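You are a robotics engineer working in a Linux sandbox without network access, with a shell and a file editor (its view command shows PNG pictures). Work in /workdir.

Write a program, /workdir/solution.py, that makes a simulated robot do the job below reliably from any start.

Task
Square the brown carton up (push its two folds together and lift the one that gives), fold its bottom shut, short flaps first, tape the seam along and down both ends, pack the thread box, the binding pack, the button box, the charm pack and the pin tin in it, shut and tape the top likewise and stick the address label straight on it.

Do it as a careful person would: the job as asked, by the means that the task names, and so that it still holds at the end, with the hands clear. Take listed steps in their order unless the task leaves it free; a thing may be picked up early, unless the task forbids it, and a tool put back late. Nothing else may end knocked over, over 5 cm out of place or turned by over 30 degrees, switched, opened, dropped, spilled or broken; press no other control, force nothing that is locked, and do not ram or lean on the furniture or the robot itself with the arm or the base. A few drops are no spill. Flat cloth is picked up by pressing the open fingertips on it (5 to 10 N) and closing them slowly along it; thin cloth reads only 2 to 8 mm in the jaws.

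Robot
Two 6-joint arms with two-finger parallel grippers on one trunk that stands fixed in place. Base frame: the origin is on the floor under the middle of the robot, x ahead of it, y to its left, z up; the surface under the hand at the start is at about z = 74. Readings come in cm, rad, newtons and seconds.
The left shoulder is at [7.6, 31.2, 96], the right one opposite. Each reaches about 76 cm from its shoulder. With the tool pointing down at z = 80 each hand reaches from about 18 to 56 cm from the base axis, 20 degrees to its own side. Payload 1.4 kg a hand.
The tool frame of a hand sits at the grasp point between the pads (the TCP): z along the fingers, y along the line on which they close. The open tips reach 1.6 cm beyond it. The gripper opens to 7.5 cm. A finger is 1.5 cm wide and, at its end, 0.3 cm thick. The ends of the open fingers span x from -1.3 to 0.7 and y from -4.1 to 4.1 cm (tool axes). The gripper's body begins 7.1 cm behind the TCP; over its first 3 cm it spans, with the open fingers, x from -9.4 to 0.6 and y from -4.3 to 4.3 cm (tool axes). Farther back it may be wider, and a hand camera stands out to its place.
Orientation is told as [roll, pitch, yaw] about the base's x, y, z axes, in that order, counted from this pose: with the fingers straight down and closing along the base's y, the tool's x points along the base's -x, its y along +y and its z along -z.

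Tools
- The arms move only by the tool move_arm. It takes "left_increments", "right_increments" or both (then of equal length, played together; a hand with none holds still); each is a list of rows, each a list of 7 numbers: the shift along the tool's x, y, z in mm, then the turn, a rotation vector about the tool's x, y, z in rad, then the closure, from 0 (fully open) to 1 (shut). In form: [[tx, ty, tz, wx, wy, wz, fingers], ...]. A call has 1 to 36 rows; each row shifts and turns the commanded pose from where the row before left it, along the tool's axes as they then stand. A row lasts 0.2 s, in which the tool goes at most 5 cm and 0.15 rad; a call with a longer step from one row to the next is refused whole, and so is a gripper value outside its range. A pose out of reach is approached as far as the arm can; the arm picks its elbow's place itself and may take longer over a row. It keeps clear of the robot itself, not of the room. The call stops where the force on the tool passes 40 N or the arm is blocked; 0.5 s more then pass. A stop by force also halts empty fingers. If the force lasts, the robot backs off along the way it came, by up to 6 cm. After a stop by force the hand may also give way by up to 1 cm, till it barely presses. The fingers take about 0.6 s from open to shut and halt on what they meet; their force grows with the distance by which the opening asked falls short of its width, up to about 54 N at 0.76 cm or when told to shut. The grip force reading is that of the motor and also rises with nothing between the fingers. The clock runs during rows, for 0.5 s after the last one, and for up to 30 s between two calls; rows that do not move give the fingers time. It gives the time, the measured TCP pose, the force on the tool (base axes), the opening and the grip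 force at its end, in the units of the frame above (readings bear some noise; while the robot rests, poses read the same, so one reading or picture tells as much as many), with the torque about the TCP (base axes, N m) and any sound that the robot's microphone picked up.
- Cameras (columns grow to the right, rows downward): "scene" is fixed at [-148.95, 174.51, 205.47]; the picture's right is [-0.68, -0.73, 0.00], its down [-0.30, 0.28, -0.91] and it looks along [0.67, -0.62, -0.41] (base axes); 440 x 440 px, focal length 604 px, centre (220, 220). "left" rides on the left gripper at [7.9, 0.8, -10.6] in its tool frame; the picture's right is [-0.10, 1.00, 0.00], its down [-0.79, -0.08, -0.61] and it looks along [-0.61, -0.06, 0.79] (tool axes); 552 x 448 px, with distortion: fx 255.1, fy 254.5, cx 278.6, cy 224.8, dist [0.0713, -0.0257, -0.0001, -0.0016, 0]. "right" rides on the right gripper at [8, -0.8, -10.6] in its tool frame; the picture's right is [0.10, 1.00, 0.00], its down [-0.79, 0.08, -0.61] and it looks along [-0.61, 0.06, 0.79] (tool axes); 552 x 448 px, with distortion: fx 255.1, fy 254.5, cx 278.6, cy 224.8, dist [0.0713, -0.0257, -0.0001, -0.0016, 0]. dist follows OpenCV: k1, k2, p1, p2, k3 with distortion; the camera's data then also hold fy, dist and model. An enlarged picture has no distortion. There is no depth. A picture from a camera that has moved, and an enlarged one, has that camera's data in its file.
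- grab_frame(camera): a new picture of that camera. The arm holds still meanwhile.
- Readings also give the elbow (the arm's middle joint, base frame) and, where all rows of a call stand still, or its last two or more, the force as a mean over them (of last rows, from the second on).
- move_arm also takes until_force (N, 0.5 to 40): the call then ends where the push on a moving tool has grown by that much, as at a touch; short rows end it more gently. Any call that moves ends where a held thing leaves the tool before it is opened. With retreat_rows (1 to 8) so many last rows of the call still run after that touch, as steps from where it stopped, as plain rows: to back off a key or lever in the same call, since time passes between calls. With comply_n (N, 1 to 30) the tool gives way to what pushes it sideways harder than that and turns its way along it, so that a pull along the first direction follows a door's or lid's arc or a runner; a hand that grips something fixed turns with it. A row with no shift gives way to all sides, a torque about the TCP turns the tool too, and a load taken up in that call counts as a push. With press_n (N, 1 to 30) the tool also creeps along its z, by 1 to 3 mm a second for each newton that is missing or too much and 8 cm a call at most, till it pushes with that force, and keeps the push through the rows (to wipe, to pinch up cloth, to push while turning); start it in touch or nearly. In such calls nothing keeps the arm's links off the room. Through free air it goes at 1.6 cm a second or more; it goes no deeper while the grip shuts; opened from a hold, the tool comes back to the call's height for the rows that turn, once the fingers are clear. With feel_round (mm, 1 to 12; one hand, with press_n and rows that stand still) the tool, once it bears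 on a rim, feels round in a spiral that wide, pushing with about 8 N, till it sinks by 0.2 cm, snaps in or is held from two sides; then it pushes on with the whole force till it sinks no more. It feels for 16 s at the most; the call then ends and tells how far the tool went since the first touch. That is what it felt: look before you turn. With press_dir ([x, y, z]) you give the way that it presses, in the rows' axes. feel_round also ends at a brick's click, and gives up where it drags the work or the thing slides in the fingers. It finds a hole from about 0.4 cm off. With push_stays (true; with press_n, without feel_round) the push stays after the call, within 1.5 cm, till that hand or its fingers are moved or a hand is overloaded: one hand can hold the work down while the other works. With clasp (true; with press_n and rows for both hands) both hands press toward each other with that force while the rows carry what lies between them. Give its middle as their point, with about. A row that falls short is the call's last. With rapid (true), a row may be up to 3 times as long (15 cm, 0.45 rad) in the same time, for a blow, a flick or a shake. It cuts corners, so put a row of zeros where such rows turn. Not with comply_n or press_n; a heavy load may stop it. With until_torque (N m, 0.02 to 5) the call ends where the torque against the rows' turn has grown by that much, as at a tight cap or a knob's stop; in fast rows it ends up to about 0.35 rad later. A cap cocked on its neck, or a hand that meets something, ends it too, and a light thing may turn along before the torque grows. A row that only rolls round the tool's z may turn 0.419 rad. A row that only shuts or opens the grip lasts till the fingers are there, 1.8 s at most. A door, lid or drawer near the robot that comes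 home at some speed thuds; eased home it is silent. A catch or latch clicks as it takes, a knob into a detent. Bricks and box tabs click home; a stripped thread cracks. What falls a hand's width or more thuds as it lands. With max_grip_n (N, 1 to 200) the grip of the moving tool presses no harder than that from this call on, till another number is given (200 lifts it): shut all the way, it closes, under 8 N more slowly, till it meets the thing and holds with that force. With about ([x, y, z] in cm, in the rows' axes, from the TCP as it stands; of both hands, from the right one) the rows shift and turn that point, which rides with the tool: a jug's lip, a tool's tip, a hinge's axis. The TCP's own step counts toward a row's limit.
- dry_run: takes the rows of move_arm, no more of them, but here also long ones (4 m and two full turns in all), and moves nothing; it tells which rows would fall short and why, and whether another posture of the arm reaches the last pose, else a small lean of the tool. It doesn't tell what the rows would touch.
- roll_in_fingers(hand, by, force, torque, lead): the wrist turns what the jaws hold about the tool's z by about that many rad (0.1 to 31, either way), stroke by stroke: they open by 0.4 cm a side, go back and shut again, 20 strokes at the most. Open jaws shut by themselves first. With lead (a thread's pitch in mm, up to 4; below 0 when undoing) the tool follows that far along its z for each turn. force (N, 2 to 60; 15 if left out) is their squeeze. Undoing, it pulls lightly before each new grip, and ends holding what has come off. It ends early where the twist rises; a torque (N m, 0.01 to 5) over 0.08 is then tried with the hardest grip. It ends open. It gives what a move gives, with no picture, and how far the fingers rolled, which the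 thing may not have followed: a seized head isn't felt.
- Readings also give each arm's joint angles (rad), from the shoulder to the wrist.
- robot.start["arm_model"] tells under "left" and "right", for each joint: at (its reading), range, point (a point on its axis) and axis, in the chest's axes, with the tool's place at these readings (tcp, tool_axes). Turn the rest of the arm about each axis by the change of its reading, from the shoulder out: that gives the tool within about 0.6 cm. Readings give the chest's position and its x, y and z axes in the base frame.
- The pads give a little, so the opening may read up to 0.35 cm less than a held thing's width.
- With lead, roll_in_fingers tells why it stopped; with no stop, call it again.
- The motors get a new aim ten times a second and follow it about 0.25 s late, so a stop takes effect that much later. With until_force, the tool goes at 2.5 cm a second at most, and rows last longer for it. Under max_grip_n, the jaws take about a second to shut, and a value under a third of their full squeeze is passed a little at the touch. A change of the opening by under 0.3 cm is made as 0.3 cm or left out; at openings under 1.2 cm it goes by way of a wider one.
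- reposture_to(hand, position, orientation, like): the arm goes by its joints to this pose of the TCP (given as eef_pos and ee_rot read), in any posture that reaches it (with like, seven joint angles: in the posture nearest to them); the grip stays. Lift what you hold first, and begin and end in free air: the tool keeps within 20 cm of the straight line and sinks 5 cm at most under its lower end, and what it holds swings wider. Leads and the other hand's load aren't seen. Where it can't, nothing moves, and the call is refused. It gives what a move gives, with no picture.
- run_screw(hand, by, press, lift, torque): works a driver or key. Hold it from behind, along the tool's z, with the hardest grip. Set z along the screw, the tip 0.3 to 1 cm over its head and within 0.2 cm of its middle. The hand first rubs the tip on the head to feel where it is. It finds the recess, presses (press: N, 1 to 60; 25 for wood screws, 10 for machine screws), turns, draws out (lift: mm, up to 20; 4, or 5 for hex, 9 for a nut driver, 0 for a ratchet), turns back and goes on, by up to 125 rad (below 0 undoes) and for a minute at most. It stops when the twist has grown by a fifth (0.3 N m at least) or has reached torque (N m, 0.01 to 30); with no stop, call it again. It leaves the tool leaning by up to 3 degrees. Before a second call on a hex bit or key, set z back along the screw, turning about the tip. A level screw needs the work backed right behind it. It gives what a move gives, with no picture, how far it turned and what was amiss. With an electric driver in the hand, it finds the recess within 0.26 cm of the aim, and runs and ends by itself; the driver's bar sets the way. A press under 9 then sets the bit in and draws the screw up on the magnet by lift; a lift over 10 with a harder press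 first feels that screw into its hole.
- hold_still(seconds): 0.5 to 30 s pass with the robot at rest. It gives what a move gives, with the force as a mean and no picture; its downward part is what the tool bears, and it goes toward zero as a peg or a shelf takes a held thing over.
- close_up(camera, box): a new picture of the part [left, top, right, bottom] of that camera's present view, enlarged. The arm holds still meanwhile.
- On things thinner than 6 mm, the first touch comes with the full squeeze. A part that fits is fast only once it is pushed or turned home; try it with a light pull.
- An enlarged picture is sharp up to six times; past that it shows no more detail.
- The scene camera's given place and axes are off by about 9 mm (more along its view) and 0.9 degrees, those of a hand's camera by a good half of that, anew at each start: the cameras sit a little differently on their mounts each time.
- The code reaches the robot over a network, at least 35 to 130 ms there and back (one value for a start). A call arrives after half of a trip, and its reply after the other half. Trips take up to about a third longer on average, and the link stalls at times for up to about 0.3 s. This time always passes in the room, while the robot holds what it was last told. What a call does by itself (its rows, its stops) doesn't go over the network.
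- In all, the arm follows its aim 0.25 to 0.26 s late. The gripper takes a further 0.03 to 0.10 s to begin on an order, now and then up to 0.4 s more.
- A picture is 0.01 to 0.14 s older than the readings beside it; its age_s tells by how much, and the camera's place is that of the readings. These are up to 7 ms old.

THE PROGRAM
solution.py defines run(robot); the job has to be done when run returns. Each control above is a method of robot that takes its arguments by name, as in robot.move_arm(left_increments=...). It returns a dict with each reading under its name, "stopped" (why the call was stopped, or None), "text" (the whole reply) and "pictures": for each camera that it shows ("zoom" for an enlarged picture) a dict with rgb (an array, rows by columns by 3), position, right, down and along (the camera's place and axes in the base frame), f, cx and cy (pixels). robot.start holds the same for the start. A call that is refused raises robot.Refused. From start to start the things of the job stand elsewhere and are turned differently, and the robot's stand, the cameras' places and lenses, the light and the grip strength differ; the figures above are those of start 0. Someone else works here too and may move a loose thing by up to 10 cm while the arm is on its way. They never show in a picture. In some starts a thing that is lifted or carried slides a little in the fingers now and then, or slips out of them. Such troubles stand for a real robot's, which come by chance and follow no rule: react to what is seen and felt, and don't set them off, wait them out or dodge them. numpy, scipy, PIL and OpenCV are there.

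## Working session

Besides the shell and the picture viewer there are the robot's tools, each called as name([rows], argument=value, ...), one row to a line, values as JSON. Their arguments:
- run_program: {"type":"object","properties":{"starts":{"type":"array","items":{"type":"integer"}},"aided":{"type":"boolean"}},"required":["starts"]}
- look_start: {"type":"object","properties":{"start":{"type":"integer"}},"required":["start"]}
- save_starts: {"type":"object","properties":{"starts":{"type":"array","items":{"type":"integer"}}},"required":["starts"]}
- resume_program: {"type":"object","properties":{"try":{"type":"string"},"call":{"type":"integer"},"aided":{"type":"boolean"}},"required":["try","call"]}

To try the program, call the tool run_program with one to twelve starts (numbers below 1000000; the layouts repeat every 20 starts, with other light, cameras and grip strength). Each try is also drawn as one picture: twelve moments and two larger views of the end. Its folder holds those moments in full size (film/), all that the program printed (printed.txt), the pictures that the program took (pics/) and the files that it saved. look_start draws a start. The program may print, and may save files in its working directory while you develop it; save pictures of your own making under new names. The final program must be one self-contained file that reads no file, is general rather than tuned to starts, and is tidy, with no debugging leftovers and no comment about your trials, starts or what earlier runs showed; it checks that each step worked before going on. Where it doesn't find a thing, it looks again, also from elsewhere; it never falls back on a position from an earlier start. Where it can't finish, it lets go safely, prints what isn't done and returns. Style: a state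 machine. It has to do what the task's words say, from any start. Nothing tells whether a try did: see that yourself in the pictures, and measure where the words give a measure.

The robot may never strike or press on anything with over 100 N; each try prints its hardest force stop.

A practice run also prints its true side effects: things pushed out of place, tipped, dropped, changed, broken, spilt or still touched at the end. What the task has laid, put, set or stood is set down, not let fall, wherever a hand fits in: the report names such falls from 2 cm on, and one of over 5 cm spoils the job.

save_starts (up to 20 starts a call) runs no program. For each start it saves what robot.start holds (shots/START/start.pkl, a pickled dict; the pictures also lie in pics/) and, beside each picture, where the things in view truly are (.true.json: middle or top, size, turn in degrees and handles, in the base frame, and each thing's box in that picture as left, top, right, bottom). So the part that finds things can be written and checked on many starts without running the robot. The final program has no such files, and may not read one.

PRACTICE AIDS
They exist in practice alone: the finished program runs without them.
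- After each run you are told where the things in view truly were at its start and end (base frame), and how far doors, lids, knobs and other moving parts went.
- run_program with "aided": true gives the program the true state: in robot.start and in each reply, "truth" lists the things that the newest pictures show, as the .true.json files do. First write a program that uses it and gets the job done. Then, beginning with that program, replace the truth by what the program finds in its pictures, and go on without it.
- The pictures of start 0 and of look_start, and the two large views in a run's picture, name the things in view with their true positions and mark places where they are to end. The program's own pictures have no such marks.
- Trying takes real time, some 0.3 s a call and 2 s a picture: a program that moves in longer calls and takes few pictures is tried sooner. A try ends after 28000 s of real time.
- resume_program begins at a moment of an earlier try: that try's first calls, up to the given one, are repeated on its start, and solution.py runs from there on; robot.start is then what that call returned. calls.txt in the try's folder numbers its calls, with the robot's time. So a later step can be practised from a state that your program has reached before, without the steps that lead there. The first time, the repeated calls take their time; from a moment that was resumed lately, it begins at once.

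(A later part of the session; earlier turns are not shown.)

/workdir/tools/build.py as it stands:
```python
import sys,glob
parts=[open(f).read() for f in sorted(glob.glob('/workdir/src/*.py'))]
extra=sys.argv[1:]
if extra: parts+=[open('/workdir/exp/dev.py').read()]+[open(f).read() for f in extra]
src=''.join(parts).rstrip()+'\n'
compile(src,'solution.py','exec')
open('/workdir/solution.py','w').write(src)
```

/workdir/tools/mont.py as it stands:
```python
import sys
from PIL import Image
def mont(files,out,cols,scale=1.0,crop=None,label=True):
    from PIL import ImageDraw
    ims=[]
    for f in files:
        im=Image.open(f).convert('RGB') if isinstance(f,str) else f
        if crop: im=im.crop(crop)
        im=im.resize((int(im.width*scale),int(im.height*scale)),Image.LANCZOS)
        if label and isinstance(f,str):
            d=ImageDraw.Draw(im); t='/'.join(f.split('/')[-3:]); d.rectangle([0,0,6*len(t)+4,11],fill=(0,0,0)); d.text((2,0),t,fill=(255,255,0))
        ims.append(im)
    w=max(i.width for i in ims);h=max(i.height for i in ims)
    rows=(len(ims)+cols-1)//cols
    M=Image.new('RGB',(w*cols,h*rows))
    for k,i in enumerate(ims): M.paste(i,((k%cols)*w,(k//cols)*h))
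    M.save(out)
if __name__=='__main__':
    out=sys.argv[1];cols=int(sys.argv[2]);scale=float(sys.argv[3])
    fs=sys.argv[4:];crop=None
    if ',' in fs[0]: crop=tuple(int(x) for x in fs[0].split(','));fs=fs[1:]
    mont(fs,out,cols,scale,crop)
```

```bash
cd /workdir; cat src/30_view.py src/40_rig.py src/60_steps.py
```

```text
# ---------------------------------------------------------------- pictures

class View:
    """A picture with the camera that took it."""

    def __init__(self, picture):
        self.rgb = np.ascontiguousarray(picture["rgb"])
        axes = nearest_rotation(np.array([picture["right"], picture["down"], picture["along"]], float).T)
        self.told = pose(picture["position"], axes)
        self.camera = self.told
        self.focal = np.array([picture["f"], picture.get("fy", picture["f"])], float)
        self.centre = np.array([picture["cx"], picture["cy"]], float) - 0.5
        self.distortion = np.array(picture.get("dist", np.zeros(5)), float)
        self.size = np.array(self.rgb.shape[1::-1])

    @property
    def eye(self):
        return self.camera[:3, 3]

    def own_rays(self, pixels):
        """Directions of pixels in the camera's axes."""
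        points = ((np.asarray(pixels, float) - self.centre) / self.focal).reshape(-1, 1, 2)
        plain = cv2.undistortPointsIter(points, np.eye(3), self.distortion, None, None, (3, 20, 1e-6))[:, 0]
        return np.c_[plain, np.ones(len(plain))]

    def on_level(self, pixels, height):
        """Where pixels meet a level plane."""
        rays = self.own_rays(pixels) @ self.camera[:3, :3].T
        return self.eye + rays * ((height - self.eye[2]) / np.minimum(rays[:, 2:], -1e-3))

    def project(self, points):
        local = (np.asarray(points, float) - self.eye) @ self.camera[:3, :3]
        depth = np.maximum(local[..., 2], 1e-3)
        x, y = local[..., 0] / depth, local[..., 1] / depth
        k1, k2, p1, p2, _ = self.distortion
        r2 = np.minimum(x * x + y * y, 2.5)
        radial = 1 + k1 * r2 + k2 * r2 * r2
        bent = np.stack([x * radial + 2 * p1 * x * y + p2 * (r2 + 2 * x * x),
                         y * radial + p1 * (r2 + 2 * y * y) + 2 * p2 * x * y], -1)
        return np.clip(bent * self.focal + self.centre, -1e4, 1e4)

    def mat(self):
        """Mask of the green mat."""
        r, g, b = cv2.split(cv2.GaussianBlur(self.rgb.astype(np.float32), (0, 0), 1.5) + 4)
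        green = ((g > 1.12 * r) & (b > 0.62 * g) & (b < 1.1 * g) & (g > 25)).astype(np.uint8)
        return cv2.morphologyEx(green, cv2.MORPH_CLOSE, np.ones((5, 5), np.uint8))

    def grid_ridges(self):
        """Rays to points on the mat's lines, and the normals of the planes through those lines."""
        grey = np.log(self.rgb[..., 0].astype(float) + self.rgb[..., 1] + 10)
        gx, gy, xx, xy, yy = (ndimage.gaussian_filter(grey, 1.3, order=order)
                              for order in ((0, 1), (1, 0), (0, 2), (1, 1), (2, 0)))
        root = np.hypot((xx - yy) / 2, xy)
        across, lengthwise = root - (xx + yy) / 2, root + (xx + yy) / 2
        angle = 0.5 * np.arctan2(2 * xy, xx - yy)
        step = (gy * np.cos(angle) - gx * np.sin(angle)) / np.maximum(across, 1e-9)
        inside = cv2.erode(self.mat(), np.ones((7, 7), np.uint8), borderValue=0) > 0
        keep = inside & (across > 0.007) & (np.abs(step) < 0.55) & (np.abs(lengthwise) < 0.35 * across)
        if keep.sum() < 300:
            return None
        rows, columns = np.nonzero(keep)
        along = np.c_[np.cos(angle[keep]), np.sin(angle[keep])]
        pixels = np.c_[columns, rows] + step[keep, None] * along[:, ::-1] * (-1, 1)
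        rays = self.own_rays(pixels)
        return rays, unit(np.cross(rays, self.own_rays(pixels + along)))


def fit_grid(ridges, guess, focal, yaw=None, span=2.5):
    """The camera's axes and place in the frame of the mat's grid (x and y up to whole squares)."""
    rays, normals = ridges
    steep = unit(rays @ guess[:3, :3].T)[:, 2] < -0.35
    rays, normals = rays[steep], normals[steep]
    if len(rays) < 300:
        return None
    if yaw is None:
        seen = normals @ guess[:3, :3].T
        yaw = np.angle(np.exp(4j * np.arctan2(seen[:, 0], -seen[:, 1])).sum()) / 4
    axes = turn(-yaw * Z) @ guess[:3, :3]
    for scale in (0.15, 0.1, 0.06, 0.05, 0.04, 0.04):
        seen = normals @ axes.T
        family = (np.abs(seen[:, 1]) >= np.abs(seen[:, 0])).astype(int)
        lines = np.eye(3)[1 - family]
        error = (seen * lines).sum(1)
        slope = np.cross(seen, lines)
        weighted = slope / (1 + (error[:, None] / scale) ** 2) ** 2
        axes = turn(-np.linalg.solve(weighted.T @ slope + 0.5 * np.eye(3), weighted.T @ error)) @ axes
    rays, family = rays[np.abs(error) < 0.12], family[np.abs(error) < 0.12]
    across = np.eye(3)[family]
    seen = rays @ axes.T
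    reach = (seen * across).sum(1) / -seen[:, 2]
    heights = guess[2, 3] - TABLE + np.arange(-span, span, 0.05)
    waves = np.exp(2j * np.pi / SQUARE * np.outer(heights, reach)) / (1 + unit(seen)[:, 2] ** -4)
    waves = waves @ across[:, :2]
    best = np.abs(waves).sum(1).argmax()
    place = np.r_[-np.angle(waves[best]) / (2 * np.pi) * SQUARE, heights[best]]
    for scale in (3, 2, 1.5, 1, 1, 0.7, 0.5, 0.5, 0.5):
        seen = rays @ axes.T
        reach = (seen * across).sum(1) / -seen[:, 2]
        gradient = place[2] * (across + np.outer(reach, Z)) / -seen[:, 2:]
        pixel = np.linalg.norm((gradient @ axes)[:, :2], axis=1) / focal + 1e-9
        error = wrap(place[family] + place[2] * reach, SQUARE) / pixel
        slope = np.c_[across[:, :2], reach, np.cross(seen, gradient)] / pixel[:, None]
        clear = SQUARE / pixel > 7
        weighted = slope * (clear / (1 + (error / scale) ** 2) ** 2)[:, None]
        normal = weighted.T @ slope + 1e-3 * np.eye(6)
        step = -np.linalg.solve(normal, weighted.T @ error)
        place, axes = place + step[:3], turn(step[3:]) @ axes
    good = clear & (np.abs(error) < 0.7)
    spread = np.sqrt(np.diag(np.linalg.inv(normal)))
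    if min(np.bincount(family[good], minlength=2)) < 120 or good.sum() < 0.68 * clear.sum():
        return None
    if spread[:3].max() > 0.05:
        return None
    return pose(place, axes), yaw


class Calibration:
    """Finds the arms' joint and camera errors, and the mat's pose, from sightings of the grid."""

    JOINT_SPREAD = np.radians([0.5, 0.7, 0.7, 2.0, 2.5, 3.5])
    MOUNT_SPREAD = np.array([0.008, 0.008, 0.008, 0.35, 0.35, 0.5])

    def __init__(self, arms):
        self.arms = arms
        self.sightings = []
        self.mat = None                # yaw and the two phases of the grid
        self.settled = False

    def camera(self, arm, view, offsets, mount):
        tool = arm.chain(view.angles + offsets + view.sag)[0] @ view.unread
        mounted = view.mounted
        return tool @ pose(mounted[:3, 3] + mount[3:], turn(mount[:3]) @ mounted[:3, :3])

    def place(self, arm, view):
        """Gives a hand's picture its best camera pose."""
        chain = arm.chain(arm.angles)
        view.arm, view.angles, view.sag, view.opening = arm, arm.angles, arm.sag(*chain), arm.opening
        view.unread = inverse(chain[0]) @ arm.read
        view.mounted = inverse(arm.read) @ view.told
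        view.grid = None
        guess = self.camera(arm, view, arm.offsets, arm.mount)
        ridges = view.grid_ridges()
        tilts = [(0, 0)] if self.settled else [(0, 0), (3, 0), (-3, 0), (0, 3), (0, -3)]
        for tilt in tilts if ridges else []:
            tilted = pose(guess[:3, 3], turn(np.radians([*tilt, 0])) @ guess[:3, :3])
            yaw = self.mat[0] if self.mat is not None else None
            found = fit_grid(ridges, tilted, view.focal[0], yaw, 0.6 if self.settled else 2.5)
            if found:
                view.grid = found[0]
                if self.mat is None:
                    self.mat = np.array([found[1], 0.0, 0.0])
                break
        self.refresh(view)

    def miss(self, grid, camera, mat):
        """Turn and shift by which a sighting of the grid differs from a camera pose."""
        frame = turn(mat[0] * Z)
        shift = grid[:3, 3] - (camera[:3, 3] - (40, 0, TABLE)) @ frame
        shift[:2] = wrap(shift[:2] - mat[1:], SQUARE)
        return turn_vector(frame @ grid[:3, :3] @ camera[:3, :3].T), frame @ shift

    def refresh(self, view):
        view.camera = self.camera(view.arm, view, view.arm.offsets, view.arm.mount)
        view.exact = False
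        if self.settled and view.grid is not None:
            rotation, shift = self.miss(view.grid, view.camera, self.mat)
            if np.linalg.norm(rotation) < 0.035 and np.linalg.norm(shift) < 0.8:
                view.camera = pose(view.eye + shift, turn(rotation) @ view.camera[:3, :3])
                view.exact = True

    def misses(self, values):
        rows = []
        for view in self.sightings:
            own = values[3:15] if view.arm is self.arms[0] else values[15:]
            camera = self.camera(view.arm, view, own[:6], own[6:])
            rows.append(np.concatenate(self.miss(view.grid, camera, values[:3])))
        return np.array(rows)

    def solve(self, views):
        """Fits all errors to the views; returns how many of them agree for each arm."""
        self.sightings += [view for view in views if view.grid is not None]
        if not self.sightings:
            return [0, 0]
        spread = np.tile(np.r_[self.JOINT_SPREAD, self.MOUNT_SPREAD], 2)
        noise = np.array([0.004, 0.004, 0.0025, 0.08, 0.08, 0.09])

        def fit(values, used):
            def residuals(v):
                return np.r_[(self.misses(v) / noise * used).ravel(), v[3:] / spread]
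            scale = np.r_[0.01, 0.3, 0.3, spread]
            return least_squares(residuals, values, loss="soft_l1", f_scale=2.5, x_scale=scale,
                                 ftol=1e-4, max_nfev=15).x

        values = np.r_[self.mat, np.concatenate([np.r_[arm.offsets, arm.mount] for arm in self.arms])]
        if not self.settled:
            values[0] -= np.median(self.misses(values)[:, 2])
            values = fit(values, np.array([1, 1, 1, 0, 0, 1]))
            shifts = self.misses(values)[:, 3:] @ turn(values[0] * Z)
            values[1:3] += np.angle(np.exp(2j * np.pi / SQUARE * shifts[:, :2]).sum(0)) * SQUARE / (2 * np.pi)
        values = fit(values, np.ones(6))
        self.mat = values[:3]
        for arm, own in zip(self.arms, values[3:].reshape(2, 12)):
            arm.offsets, arm.mount = own[:6], own[6:]
        agree = np.abs(self.misses(values) / noise).max(1) < 4
        counts = [sum(ok for ok, view in zip(agree, self.sightings) if view.arm is arm) for arm in self.arms]
        self.settled = self.settled or (min(counts) >= 5 and agree.mean() > 0.7)
        return counts


# ---------------------------------------------------------------- moving

class Way:
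    """A waypoint: tool pose, opening of the jaws (None: as it is) and push (force, tool point)."""

    def __init__(self, tool, opening=None, push=None):
        self.tool, self.opening, self.push = tool, opening, push


class Rig:
    """Both arms and the cameras, in true coordinates."""

    def __init__(self, robot):
        self.robot = robot
        self.left, self.right = self.arms = Arm("left", robot.start), Arm("right", robot.start)
        self.calibration = Calibration(self.arms)
        self.pushes = {arm: None for arm in self.arms}
        self.things = {}               # the blocks that cover each thing on the table
        self.random = np.random.default_rng(0)

    def take(self, reply):
        for arm in self.arms:
            arm.take(reply)
        return reply

    def rows(self, arm, ways, counts):
        """The rows that lead an arm through its waypoints, and the state after each."""
        rows, states = [], []
        command, goal, push, closure = arm.command, arm.goal, self.pushes[arm], arm.closure
        for way, count in zip(ways, counts):
            target = closure if way.opening is None else float(np.clip(1 - way.opening / JAW, 0, 1))
            before = np.zeros(3) if push is None else np.asarray(push[0], float)
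            after = np.zeros(3) if way.push is None else np.asarray(way.push[0], float)
            point = (way.push or push or (None, np.zeros(3)))[1]
            for share in np.arange(1, count + 1) / count:
                tool = between(goal, way.tool, share)
                pushing = (before + share * (after - before), point)
                aimed = arm.aim(tool, pushing)
                if arm.solve(aimed)[1] < 0.005:
                    raise Trouble("the %s hand cannot reach %s %s" % (arm.name, tool[:3, 3].round(1), arm.solve(aimed)[0].round(2)))
                distance, angle = gap(command, aimed)
                if distance > 4.9 or angle > 0.148:
                    aimed = between(command, aimed, min(4.9 / (distance + 1e-9), 0.148 / (angle + 1e-9)))
                step = inverse(command) @ aimed
                fingers = closure + share * (target - closure)
                rows.append([float(v) for v in (*step[:3, 3] * 10, *turn_vector(step[:3, :3]), fingers)])
                command = aimed
                states.append((command, tool, pushing, fingers))
            goal, push, closure = way.tool, way.push, target
        return rows, states

    def move(self, paths, speed=15.0, spin=35.0, rest=0, **options):
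        """Leads the arms through their waypoints together, at so many cm and degrees a second."""
        paths = {arm: [w if isinstance(w, Way) else Way(w) for w in (p if isinstance(p, list) else [p])]
                 for arm, p in paths.items()}
        length = max(len(ways) for ways in paths.values())
        counts = np.ones(length, int)
        for arm, ways in paths.items():
            ways += [ways[-1]] * (length - len(ways) + rest)
            goal, aimed = arm.goal, arm.command
            for index, way in enumerate(ways[:length]):
                following = arm.aim(way.tool, way.push)
                distance, angle = np.maximum(gap(goal, way.tool), gap(aimed, following))
                needed = max(distance / speed, np.degrees(angle) / spin) / 0.2
                counts[index] = max(counts[index], int(np.ceil(needed - 0.05)))
                goal, aimed = way.tool, following
        counts = [*counts, *[1] * rest]
        plans = {arm: self.rows(arm, ways, counts) for arm, ways in paths.items()}
        total = sum(counts)
        for first in range(0, total, 36):
            last = min(first + 36, total)
            rows = {arm.name + "_increments": plan[0][first:last] for arm, plan in plans.items()}
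            reply = self.take(self.robot.move_arm(**rows, **options))
            for arm, plan in plans.items():
                arm.command, arm.goal, self.pushes[arm], arm.closure = plan[1][last - 1]
            if reply["stopped"] or "out of reach" in reply["text"]:
                for arm in plans:
                    arm.command, arm.goal, self.pushes[arm] = arm.read, arm.now(), None
                raise Trouble("an arm was stopped: " + (reply["stopped"] or "out of reach"))
        return reply

    def other(self, arm):
        return self.right if arm is self.left else self.left

    def clearance(self, arm, tool, opening, skip=()):
        """How far an arm at a pose stays from everything, the other arm included."""
        spheres = body(arm, tool, opening)
        if spheres is None:
            return -10.0
        blocks = FURNITURE + [b for name, blocks in self.things.items() if name not in skip for b in blocks]
        least = distance_to_blocks(spheres, blocks)
        other = self.other(arm)
        others = None if "other arm" in skip else body(other, other.goal, JAW * (1 - other.closure))
        return least if others is None else min(least, distance_between(spheres, others) - 1.0)

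    def route(self, arm, goal, opening, margin=2.0):
        """Tool poses that lead an arm round everything to a goal, or None."""
        if arm.solve(goal)[1] < 0.02:
            return None
        ends = [arm.goal, goal]
        start, end = (np.clip(arm.solve(tool)[0], *(arm.limits + (0.03, -0.03)).T) for tool in ends)
        rooms = [self.clearance(arm, tool, opening) for tool in ends]

        def leg(a, b):
            count = 1 + int(max(np.abs(b - a) * (20, 20, 18, 11, 9, 7)))
            tools = [arm.chain(a + (b - a) * share)[0] for share in np.arange(1, count + 1) / count]
            for index in self.random.permutation(count):
                tool = tools[index]
                near = [max(room, -1.0) - 0.4 + 0.15 * gap(tool, at)[0] for room, at in zip(rooms, ends)]
                if self.clearance(arm, tool, opening) < min(margin, *near):
                    return None
            return tools

        def lifted(tool, spread):
            offset = self.random.normal(size=3) * spread + Z * self.random.uniform(0, 3 * spread)
            angles, room = arm.solve(shifted(tool, offset - tool[:3, 2] * self.random.uniform(0, 2 * spread)))
            return np.clip(angles, *(arm.limits + (0.1, -0.1)).T)

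        direct = leg(start, end)
        if direct is not None:
            return direct[:-1] + [goal]
        trees = [[(start, [])], [(end, [])]]
        for attempt in range(240):
            tree, facing = trees[attempt % 2], trees[1 - attempt % 2]
            origin, way = tree[self.random.integers(len(tree)) if attempt % 4 > 1 else 0]
            via = lifted(arm.chain(origin)[0], 2.0 + attempt / 40)
            if attempt > 20 and attempt % 3 == 0:
                via = via + self.random.uniform(0, 0.6) * (arm.home_angles * (0, 1, 1, 1, 1, 0) - via)
            out = leg(origin, via)
            if out is None:
                continue
            tree.append((via, way + out))
            for meeting, rest in sorted(facing, key=lambda node: np.abs(node[0] - via).max())[:3]:
                across = leg(via, meeting)
                if across is not None:
                    tools = way + out + across[:-1] + rest[::-1]
                    return (tools if attempt % 2 == 0 else tools[::-1]) + [goal]
        return None

    def go(self, goals, speed=25.0):
        """Takes the arms through free air to their waypoints, one after the other."""
        waiting = {arm: way if isinstance(way, Way) else Way(way) for arm, way in goals.items()}
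        while waiting:
            for arm, way in list(waiting.items()):
                opening = JAW * (1 - arm.closure)
                widest = arm.opening if len(arm.cargo) else max(opening, way.opening or 0.0)
                tools = self.route(arm, way.tool, widest)
                if tools is not None:
                    self.move({arm: [Way(tool) for tool in tools[:-1]] + [way]}, speed=speed, spin=42)
                    del waiting[arm]
                    break
            else:
                raise Trouble("no free way for the %s hand" % next(iter(waiting)).name)

    def grip(self, openings, **options):
        """Sets the jaws and gives them time."""
        ways = {arm: Way(arm.goal, opening, self.pushes[arm]) for arm, opening in openings.items()}
        return self.move(ways, rest=3, **options)

    def look(self, arm):
        view = View(self.robot.grab_frame(camera=arm.name)["pictures"][arm.name])
        self.calibration.place(arm, view)
        return view



# ---------------------------------------------------------------- the carton

LENGTH, WIDTH, HEIGHT = 23.7, 16.7, 10.1   # outside of the walls
CARD, FLAP = 0.35, 8.0
SHORT_HINGE, LONG_HINGE = 4.7, 5.1         # above the middle of the walls
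LID = LONG_HINGE + CARD                    # outer face of the shut flaps
FINGERTIP = np.array([-0.3, 0.0, TIP])
STATION = (42.5, -10.0, 128.0)             # where and how turned the carton is worked on


def lean_axes(frame, along=0.0, across=0.0, yaw=0.0):
    """Fingers down, with the wrist leant toward the frame's x by along and toward its y by across."""
    return frame[:3, :3] @ about(X, -across) @ about(Y, along) @ about(Z, yaw) @ DOWN


def flap_block(frame, outward, up, degrees, length):
    """A flap on the wall that faces outward, bent inward by so many degrees."""
    short = abs(outward[0]) > 0.5
    hinge = outward * ((LENGTH if short else WIDTH) - CARD) / 2 + up * (SHORT_HINGE if short else LONG_HINGE)
    along = up * np.cos(np.radians(degrees)) - outward * np.sin(np.radians(degrees))
    edge = np.cross(outward, up)
    return block(frame @ pose(hinge, np.array([along, edge, np.cross(along, edge)]).T),
                 (FLAP, length, CARD), (FLAP / 2, 0, 0))


def carton_blocks(frame, short=0.0, long=0.0, under=0.0):
    """Walls and flaps of the squared carton; the frame's z points out of the end that is worked on."""
    blocks = []
    for sign in (-1, 1):
        blocks += [block(frame, (CARD, WIDTH, HEIGHT), sign * X * (LENGTH - CARD) / 2),
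                   block(frame, (LENGTH, CARD, HEIGHT), sign * Y * (WIDTH - CARD) / 2)]
        for up, short_bend, long_bend in ((Z, short, long), (-Z, under, under)):
            blocks += [flap_block(frame, sign * X, up, short_bend, WIDTH - 1),
                       flap_block(frame, sign * Y, up, long_bend, LENGTH - 1)]
    return blocks


def level(frame):
    """The level frame at the same place with the same heading."""
    return flat_pose(*frame[:3, 3], heading(frame))


def touch(frame, point, axes, force=None, opening=None):
    """A waypoint with the fingertips at a point of a frame, pushing with a force in its axes."""
    push = None if force is None else (frame[:3, :3] @ np.asarray(force, float), FINGERTIP)
    return Way(tool_at(apply(frame, point), axes, FINGERTIP), opening, push)


def clasp_ways(rig, frame, spin, squeeze, clear=0.0, rise=0.0):
    """Both hands at the end walls: the left with two tips that turn the carton, the right as a pivot."""
    reach = LENGTH / 2 + clear
    left = lean_axes(frame, 65, -spin, 180)
    right = lean_axes(frame, -40, 45, -90)
    return {rig.left: touch(frame, (reach + 0.3, 0, rise), left, (-squeeze, 0, 0), 6.5),
            rig.right: touch(frame, (-reach - 0.3, 0, rise), right, (squeeze, 0, 0), 0)}


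def together(steps):
    return {arm: [step[arm] for step in steps] for arm in steps[0]}
```

run_program(starts=[16], aided=true)

```text
start 16: the program crashed; ended at 109 s after 73 calls; force stops 0; side effects: kit carton back is still touched; kit carton left is still touched; picture: runs/017_start16/film.png
truly, at the start (base frame, cm): brown carton middle [39.5, -8.5, 74.2], turned -90.0 degrees; thread box middle [56.0, 25.0, 76.1], turned -90.0 degrees; brown carton inside top [35.0, -8.5, 82.3], turned -90.0 degrees; binding pack middle [47.0, 25.0, 75.6], turned -90.0 degrees; button box middle [38.0, 26.0, 75.9], turned -90.0 degrees; charm pack middle [53.0, 14.3, 75.8], turned -90.0 degrees; pin tin middle [41.0, 14.5, 75.7], turned -90.0 degrees; address label middle [59.9, -31.0, 81.5], turned -90.0 degrees; brown carton front bottom flap middle [30.4, -8.5, 74.2], turned to 0.0 degrees (shut 90.0, open 0.0); brown carton left bottom flap middle [30.8, -5.0, 74.8], turned to 0.0 degrees (shut 90.0, open 0.0); brown carton left wall middle [39.5, -5.0, 74.8], turned to 2.0 degrees (shut 90.0, open 0.0); brown carton back bottom flap middle [30.4, -24.5, 75.1], turned to 0.0 degrees (shut 90.0, open 0.0); order board middle [47.0, 20.5, 74.3], turned -90.0 degrees; brown carton back wall middle [39.5, -24.5, 75.1], turned to 178.0 degrees (shut 90.0, open 0.0); brown carton right bottom flap middle [30.8, -28.0, 74.5], turned to -0.0 degrees (shut 90.0, open 0.0); brown carton right wall middle [39.5, -28.0, 74.5], turned to 2.0 degrees (shut 90.0, open 0.0)
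truly, at the end (base frame, cm): brown carton middle [39.4, -8.5, 74.2], turned -89.0 degrees; thread box middle [56.0, 25.0, 76.1], turned -90.0 degrees; brown carton inside top [35.0, -8.5, 82.3], turned -89.0 degrees; binding pack middle [47.0, 25.0, 75.6], turned -90.0 degrees; button box middle [38.0, 26.0, 75.9], turned -90.0 degrees; charm pack middle [53.0, 14.3, 75.8], turned -90.0 degrees; pin tin middle [41.0, 14.5, 75.7], turned -90.0 degrees; address label middle [59.9, -31.0, 81.5], turned -90.0 degrees; brown carton left wall middle [39.4, -5.0, 74.8], turned to 2.0 degrees (shut 90.0, open 0.0); brown carton back wall middle [39.6, -24.5, 75.1], turned to 178.0 degrees (shut 90.0, open 0.0); brown carton right wall middle [39.7, -28.0, 74.4], turned to 2.0 degrees (shut 90.0, open 0.0); brown carton right bottom flap middle [30.9, -28.1, 74.4], turned to 0.1 degrees (shut 90.0, open 0.0); brown carton back bottom flap middle [30.5, -24.6, 75.1], turned to 0.0 degrees (shut 90.0, open 0.0); brown carton left bottom flap middle [30.7, -5.1, 74.8], turned to 0.0 degrees (shut 90.0, open 0.0); brown carton front bottom flap middle [30.3, -8.6, 74.2], turned to 0.1 degrees (shut 90.0, open 0.0); brown carton left top flap middle [48.1, -4.9, 74.8], turned to 0.0 degrees (shut 90.0, open 0.0)
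truly, parts that move: brown carton front bottom flap turns from 90 (shut) to 0 (open) degrees: 0 at the start, 0 to 0.1 on the way, 0.1 at the end; brown carton left bottom flap turns from 90 (shut) to 0 (open) degrees: 0 at the start, 0 to 0 on the way, 0 at the end; brown carton left wall turns from 90 (shut) to 0 (open) degrees: 2 at the start, 2 to 2 on the way, 2 at the end; brown carton back bottom flap turns from 90 (shut) to 0 (open) degrees: 0 at the start, 0 to 0 on the way, 0 at the end; brown carton back wall turns from 90 (shut) to 0 (open) degrees: 178 at the start, 178 to 178 on the way, 178 at the end; brown carton right bottom flap turns from 90 (shut) to 0 (open) degrees: -0 at the start, -0 to 0.1 on the way, 0.1 at the end; brown carton right wall turns from 90 (shut) to 0 (open) degrees: 2 at the start, 2 to 2 on the way, 2 at the end; brown carton right top flap turns from 90 (shut) to 0 (open) degrees: -0 at the start, -0 to -0 on the way, -0 at the end
Traceback (most recent call last):
  File "solution.py", line 812, in run
    rig.move(at(0,3,0,pre),rest=3); rig.move(at(0,3,0),rest=3); rig.move(together([at(0,0,0),at(0,0,12)]),speed=5); out=f'{name}: '
                                                                ~~~~~~~~^^^^^^^^^^^^^^^^^^^^^^^^^^^^^^^^^^^^^^^^^^
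  File "solution.py", line 566, in move
    raise Trouble("an arm was stopped: " + (reply["stopped"] or "out of reach"))
<run_path>.Trouble: an arm was stopped: out of reach
```

```bash
cd /workdir; cat runs/017_start16/log.txt | tail -20; cat exp/dev.py; cat tools/last.sh tools/b.sh; tail -5 runs/017_start16/calls.txt
```

```text
cal [np.int64(7), np.int64(6)] [-0.   -4.2   0.46] [array([-0.06, -0.91, -0.24, -1.75, -0.53, -4.66]), array([-0.74, -0.45, -0.61, -1.16, -2.93,  0.18])]
closed:  | -2/14 e-1.7 3/14 e1.6 | -7/10 e-4.3 7/9 e3.9
opened65:  | -4/14 e-1.5 6/18 e1.7 | -7/12 e-4.1 10/20 e4.2
closedto65:  | -5/14 e-1.7 6/18 e1.7 | -7/11 e-4.2 10/20 e4.2
to3:  | -3/14 e-1.5 5/19 e1.6 | -7/11 e-4.1 10/14 e4.2
opened3:  | -3/14 e-1.7 5/17 e1.7 | -7/10 e-4.2 9/14 e4.2
opened15:  | -3/13 e-1.5 4/13 e1.8 | -6/11 e-4.0 8/11 e4.2
v:  | -5/13 e-1.9 5/12 e1.7 | -9/11 e-4.4 9/12 e4.2
   ! 73 right hand out of reach, approached as far as the arm can: row 11 (row 11: the arm would meet the robot's body; short by 0.5 cm and 0.017 rad)

# ======== dev helpers
import builtins, pickle, os
np.set_printoptions(precision=2, suppress=True, linewidth=220)
def print(*a):
    with open('log.txt', 'a') as f: builtins.print(*a, file=f)
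class Spy:
    def __init__(s, robot):
        s._r = robot; s.start = robot.start; s.Refused = robot.Refused; s.n = 0; s.truth = robot.start.get('truth'); s.last = robot.start
    def __getattr__(s, name):
        f = getattr(s._r, name)
        def call(**k):
            r = f(**k); s.n += 1
            if r.get('truth'): s.truth = r['truth']
            if 'time_s' in r: s.last = r
            for line in r['text'].split('\n'):
                if any(w in line for w in ('sound', 'heard', 'short', 'stopped', 'left the', 'slid')): print('   !', s.n, line[:250])
            return r
        return call
SHOT = [0]; DRY = False
def shot(rig, tag, centre=None, size=22):
    if DRY: return
    robot = rig.robot; v = View(robot.start['pictures']['scene'] if 'scene' in robot.start.get('pictures', {}) else rig.scene_pic)
    c = np.array(centre if centre is not None else (40, -10, 86.)); uv = v.project(c); h = max(37, v.focal[0] * size / np.linalg.norm(c - v.eye)); h = min(h, 220)
    uv = np.clip(uv, h, 440 - h)
    r = robot.close_up(camera='scene', box=[int(uv[0] - h), int(uv[1] - h), int(uv[0] + h), int(uv[1] + h)])
    SHOT[0] += 1; os.makedirs('s', exist_ok=True)
    cv2.imwrite(f's/{SHOT[0]:02d}_{tag}.png', r['pictures']['zoom']['rgb'][..., ::-1])
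def things(rig): return {t['name']: t for t in (rig.robot.truth or [])}
def state(rig, tag=''):
    T = things(rig); s = f'[{rig.robot.n} t={rig.robot.last["time_s"]}] {tag}:'
    for n in ('brown carton', 'red tape gun'):
        if n in T: s += f' {n.split()[-1]} {T[n]["centre"]} yaw {T[n]["yaw"]} tilt {T[n]["tilt"]};'
    s += ' ' + ' '.join(''.join(w[0] for w in n.split()[2:]).replace('f', 'F', 1 if 'front' in n else 0) + '=' + str(int(t['now'])) for n, t in sorted(T.items()) if 'now' in t)
    for a in rig.arms:
        d = a.now(); s += f'\n      {a.name[0]} at {d[:3,3]} err {d[:3,3]-a.goal[:3,3]} rot {np.degrees(turn_vector(d[:3,:3]@a.goal[:3,:3].T)).round(1)} F {a.force.round(1)} op {a.opening}'
    print(s)
#!/bin/bash
# usage: last.sh [cols scale] : show log of the last run and montage of its shots
D=$(ls -td /workdir/runs/*/ | head -1); echo $D
cut -c1-220 $D/log.txt | ${FILTER:-cat}; tail -5 $D/printed.txt
ls $D/s/*.png >/dev/null 2>&1 && python3 /workdir/tools/mont.py /workdir/v/a.png ${1:-5} ${2:-0.8} $(ls $D/s/*.png)
#!/bin/bash
cd /workdir && python3 tools/build.py exp/common.py "$@" && python3 tools/dry.py > /tmp/dry.txt 2>&1; grep WARN /tmp/dry.txt | cut -c1-200 | tail -${N:-12}; grep -v WARN /tmp/dry.txt | grep -vE '^ +[~^]+$' | grep -E -A1 'in run|^Trouble|Error|dry ok' | cut -c1-220 | tail -5
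69 101.2 s move_arm
70 102.3 s move_arm
71 104.9 s move_arm
72 106.5 s move_arm
73 109.3 s move_arm
```

```bash
cd /workdir; cat exp/e9.py exp/e8.py; cut -c1-230 runs/016*/log.txt; ls runs/016*/s; python3 tools/mont.py v/a.png 4 0.8 $(ls runs/016*/s/*.png)
```

```text
def run(robot):
    rig=setup(robot);L,R=rig.arms
    square(rig); brief(rig,'squared',(40,-10,84),28)
    K=pose((39.5,-8.5,82.4),np.array([Y,-Z,-X]).T)
    for name,lp,rp in (('closed',(40,45,-90,0),(-40,45,-90,0)),('open0',(65,0,180,6.5),(-40,45,-90,0)),('both20',(60,20,180,6.5),(-50,30,180,6.5)),('both45',(60,45,180,6.5),(-50,45,180,6.5))):
        K=true_frame(rig,K); a=level(K); a[2,3]=83; rig.things['carton']=carton_blocks(K)
        def at(f,clear=0,z=0): return {arm:touch(a,(arm.side*(12.1+clear),0,z),lean_axes(a,*p[:3]),(-arm.side*f,0,0),p[3]) for arm,p in((L,lp),(R,rp))}
        rig.go(at(0,2.5)); del rig.things['carton']
        rig.move(together([at(0),at(12)]),speed=5); brief(rig,name,a[:3,3],24)
        for z in(1.5,3):
            rig.move(at(12,0,z),speed=4,rest=2); brief(rig,f'z{z}',a[:3,3],24)
        rig.move(together([at(12),at(0),at(0,2.5)]),speed=4); shot(rig,'x',a[:3,3],24)
def flip(rig,a,b,peak=91.0):
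    rig.go(clasp_ways(rig,a,-45,0,2.5)); del rig.things['carton']
    rig.move(together([clasp_ways(rig,a,-45,0),clasp_ways(rig,a,-45,7)]),speed=5); brief(rig,'clasp',a[:3,3],28)
    def at(share,z,f=7):
        k=between(a,b,share); k[2,3]=z; return clasp_ways(rig,k,-45+90*share,f)
    rig.move(together([at(0,a[2,3]+2),at(.2,peak-1.5),at(.4,peak)]),speed=8,spin=25); brief(rig,'mid',a[:3,3],28)
    rig.move(together([at(.6,peak),at(.8,peak-.5),at(1,b[2,3]+2)]),speed=8,spin=25); brief(rig,'turned',b[:3,3],28)
    rig.move(at(1,b[2,3]-.3),speed=4)
    rig.move(together([at(1,b[2,3],0),clasp_ways(rig,b,45,0,2.5)]),speed=5); brief(rig,'free',b[:3,3],28)
def short_ways(rig,K,ang,r,extra,w=-2,lift=0):
    a=np.radians(ang); out={}
    for arm in rig.arms:
        s=arm.side; pt=(s*(11.675-r*np.sin(a)+(.4+lift)*np.cos(a)),w,SHORT_HINGE+r*np.cos(a)+(.4+lift)*np.sin(a))
        ax=K[:3,:3]@(about(Y,20+extra*.6)@about(X,10)@about(Z,180) if s>0 else about(Y,-10-extra*.4)@about(X,-25)@about(Z,-15))@DOWN
        out[arm]=touch(K,pt,ax,opening=0)
    return out
def run(robot):
    rig=setup(robot);L,R=rig.arms
    square(rig); brief(rig,'squared',(40,-10,84),28)
    K=true_frame(rig,pose((39.5,-8.5,82.4),np.array([Y,-Z,-X]).T)); print(K)
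    rig.things['carton']=carton_blocks(K)
    b=flat_pose(STATION[0],STATION[1],87.1,STATION[2])
    flip(rig,level(K),b)
    K=true_frame(rig,b); print(K)
    rig.things['carton']=carton_blocks(K); rig.go(short_ways(rig,K,0,6,35,lift=3)); del rig.things['carton']; brief(rig,'ready',b[:3,3],28)
    for ang,r,extra in((0,6,35),(30,6,30),(60,6,20),(90,5,10),(115,4.5,3),(140,4,0)):
        rig.move(short_ways(rig,K,ang,r,extra),speed=6); 
        if ang in(30,90,140): brief(rig,f'sh{ang}',b[:3,3],28)
    rig.robot.hold_still(seconds=3)
    rig.move(together([short_ways(rig,K,90,4,10),short_ways(rig,K,60,4,20,lift=5)]),speed=6); brief(rig,'off',b[:3,3],28)
    print(true_frame(rig,b))
cal [np.int64(7), np.int64(6)] [-0.    3.43 -2.08] [array([-0.08, -0.97, -0.21, -1.77, -0.54, -4.64]), array([-0.75, -0.42, -0.7 , -1.13, -2.96,  0.17])]
[30 t=46.0] squared: carton [39.6, -8.0, 74.2] yaw -90.0 tilt 0; bbf=0 btf=0 bw=89 lw=90 rbf=0 rtf=0 rw=90 |l e[-0.1  0.1  0. ] F[-0.  0.  1.] o0.0 |r e[ 0.   0.1 -0.6] F[ 1.  1. -3.] o0.0
[34 t=58.0] closed: carton [39.6, -7.9, 74.2] yaw -90.0 tilt 0; bbf=0 bw=91 lbf=0 ltf=0 lw=88 rbf=0 rtf=0 rw=88 |l e[-0.4 -0.5  0.3] F[-1. 13. -1.] o0.0 |r e[-0.3  0.7  0.2] F[  0. -11.  -0.] o0.0
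[36 t=59.5] z1.5: carton [39.2, -8.0, 75.3] yaw -90.0 tilt 1; bbf=0 bw=90 lbf=0 ltf=0 lw=89 rbf=0 rtf=0 rw=89 |l e[-0.5 -0.5 -0.1] F[-0. 11. -0.] o0.0 |r e[-0.7  0.7 -0. ] F[  1. -11.  -2.] o0.0
[38 t=61.2] z3: carton [39.2, -8.0, 76.8] yaw -90.0 tilt 1; bbf=0 bw=90 lbf=0 ltf=0 lw=89 rbf=0 rtf=0 rw=89 |l e[-0.5 -0.4 -0.1] F[-0. 10. -3.] o0.0 |r e[-0.7  0.7 -0. ] F[ -1. -10.  -1.] o0.0
[44 t=71.7] open0: carton [39.5, -7.8, 74.2] yaw -90.0 tilt 0; bbf=0 bw=92 lbf=0 ltf=0 lw=87 rbf=0 rtf=0 rw=87 |l e[-0.  -0.4  0.5] F[-1. 10.  1.] o6.49 |r e[-0.3  0.6  0.1] F[ -1. -10.   2.] o0.0
[46 t=73.2] z1.5: carton [39.1, -4.7, 75.3] yaw -91.0 tilt 5; bbf=0 bw=115 lbf=0 ltf=0 lw=64 rbf=0 rtf=0 rw=64 |l e[ 0.4 -1.2  1.9] F[0. 8. 2.] o6.49 |r e[-0.9  1.1  0.1] F[-0. -9. -1.] o0.0
[48 t=74.7] z3: carton [39.1, -4.0, 76.3] yaw -92.0 tilt 11; bbf=0 bw=122 lbf=0 ltf=0 lw=57 rbf=0 rtf=0 rw=57 |l e[ 0.1 -1.7  2.2] F[0. 6. 2.] o6.49 |r e[-1.1  1.7  0.4] F[-0. -7. -1.] o0.0
[54 t=89.3] both20: carton [40.0, -2.6, 78.3] yaw -86.0 tilt 21; bbf=0 bw=133 fbf=0 lbf=0 ltf=0 lw=46 rbf=0 rw=46 |l e[-1.2 -2.9  2.1] F[ 0.  1. -1.] o6.49 |r e[-1.   1.8  0.8] F[ 0. -2. -1.] o6.46
[56 t=90.8] z1.5: carton [40.2, -2.1, 78.5] yaw -85.0 tilt 22; bbf=0 bw=134 fbf=0 lbf=0 ltf=0 lw=45 rbf=0 rw=45 |l e[-1.2 -3.2  2.5] F[ 0.  1. -1.] o6.49 |r e[-1.3  1.9  0.6] F[ 1. -2. -2.] o6.46
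[58 t=92.3] z3: carton [40.0, -1.8, 78.7] yaw -86.0 tilt 23; bbf=0 bw=134 lbf=0 ltf=0 lw=46 rbf=0 rtf=0 rw=46 |l e[-1.3 -3.2  2.5] F[ 1.  1. -1.] o6.49 |r e[-1.6  2.   0.7] F[-0. -1. -2.] o6.46
[64 t=102.5] both45: carton [40.3, -1.6, 74.2] yaw -87.0 tilt 0; bw=89 lbf=0 ltf=0 lw=90 rbf=0 rtf=0 rw=90 |l e[-0.2 -0.2  0.1] F[-1. 13.  2.] o6.49 |r e[-0.1  0.3  0.1] F[ -1. -13.   2.] o6.46
[66 t=104.1] z1.5: carton [40.3, -1.6, 74.2] yaw -87.0 tilt 0; bw=89 lbf=0 ltf=0 lw=90 rbf=0 rtf=0 rw=90 |l e[-0.2 -0.2  0.1] F[-1. 11. -2.] o6.49 |r e[-0.1  0.3  0.1] F[  1. -11.  -1.] o6.46
[68 t=105.6] z3: carton [40.3, -1.6, 74.2] yaw -87.0 tilt 0; bbf=0 bw=89 lbf=0 ltf=0 lw=90 rbf=0 rtf=0 rw=90 |l e[-0.2 -0.2  0.2] F[-1. 10. -2.] o6.49 |r e[-0.3  0.3 -0. ] F[  1. -10.  -2.] o6.46
01_squared.png
02_closed.png
03_z1.5.png
04_z3.png
05_x.png
06_open0.png
07_z1.5.png
08_z3.png
09_x.png
10_both20.png
11_z1.5.png
12_z3.png
13_x.png
14_both45.png
15_z1.5.png
16_z3.png
17_x.png
```

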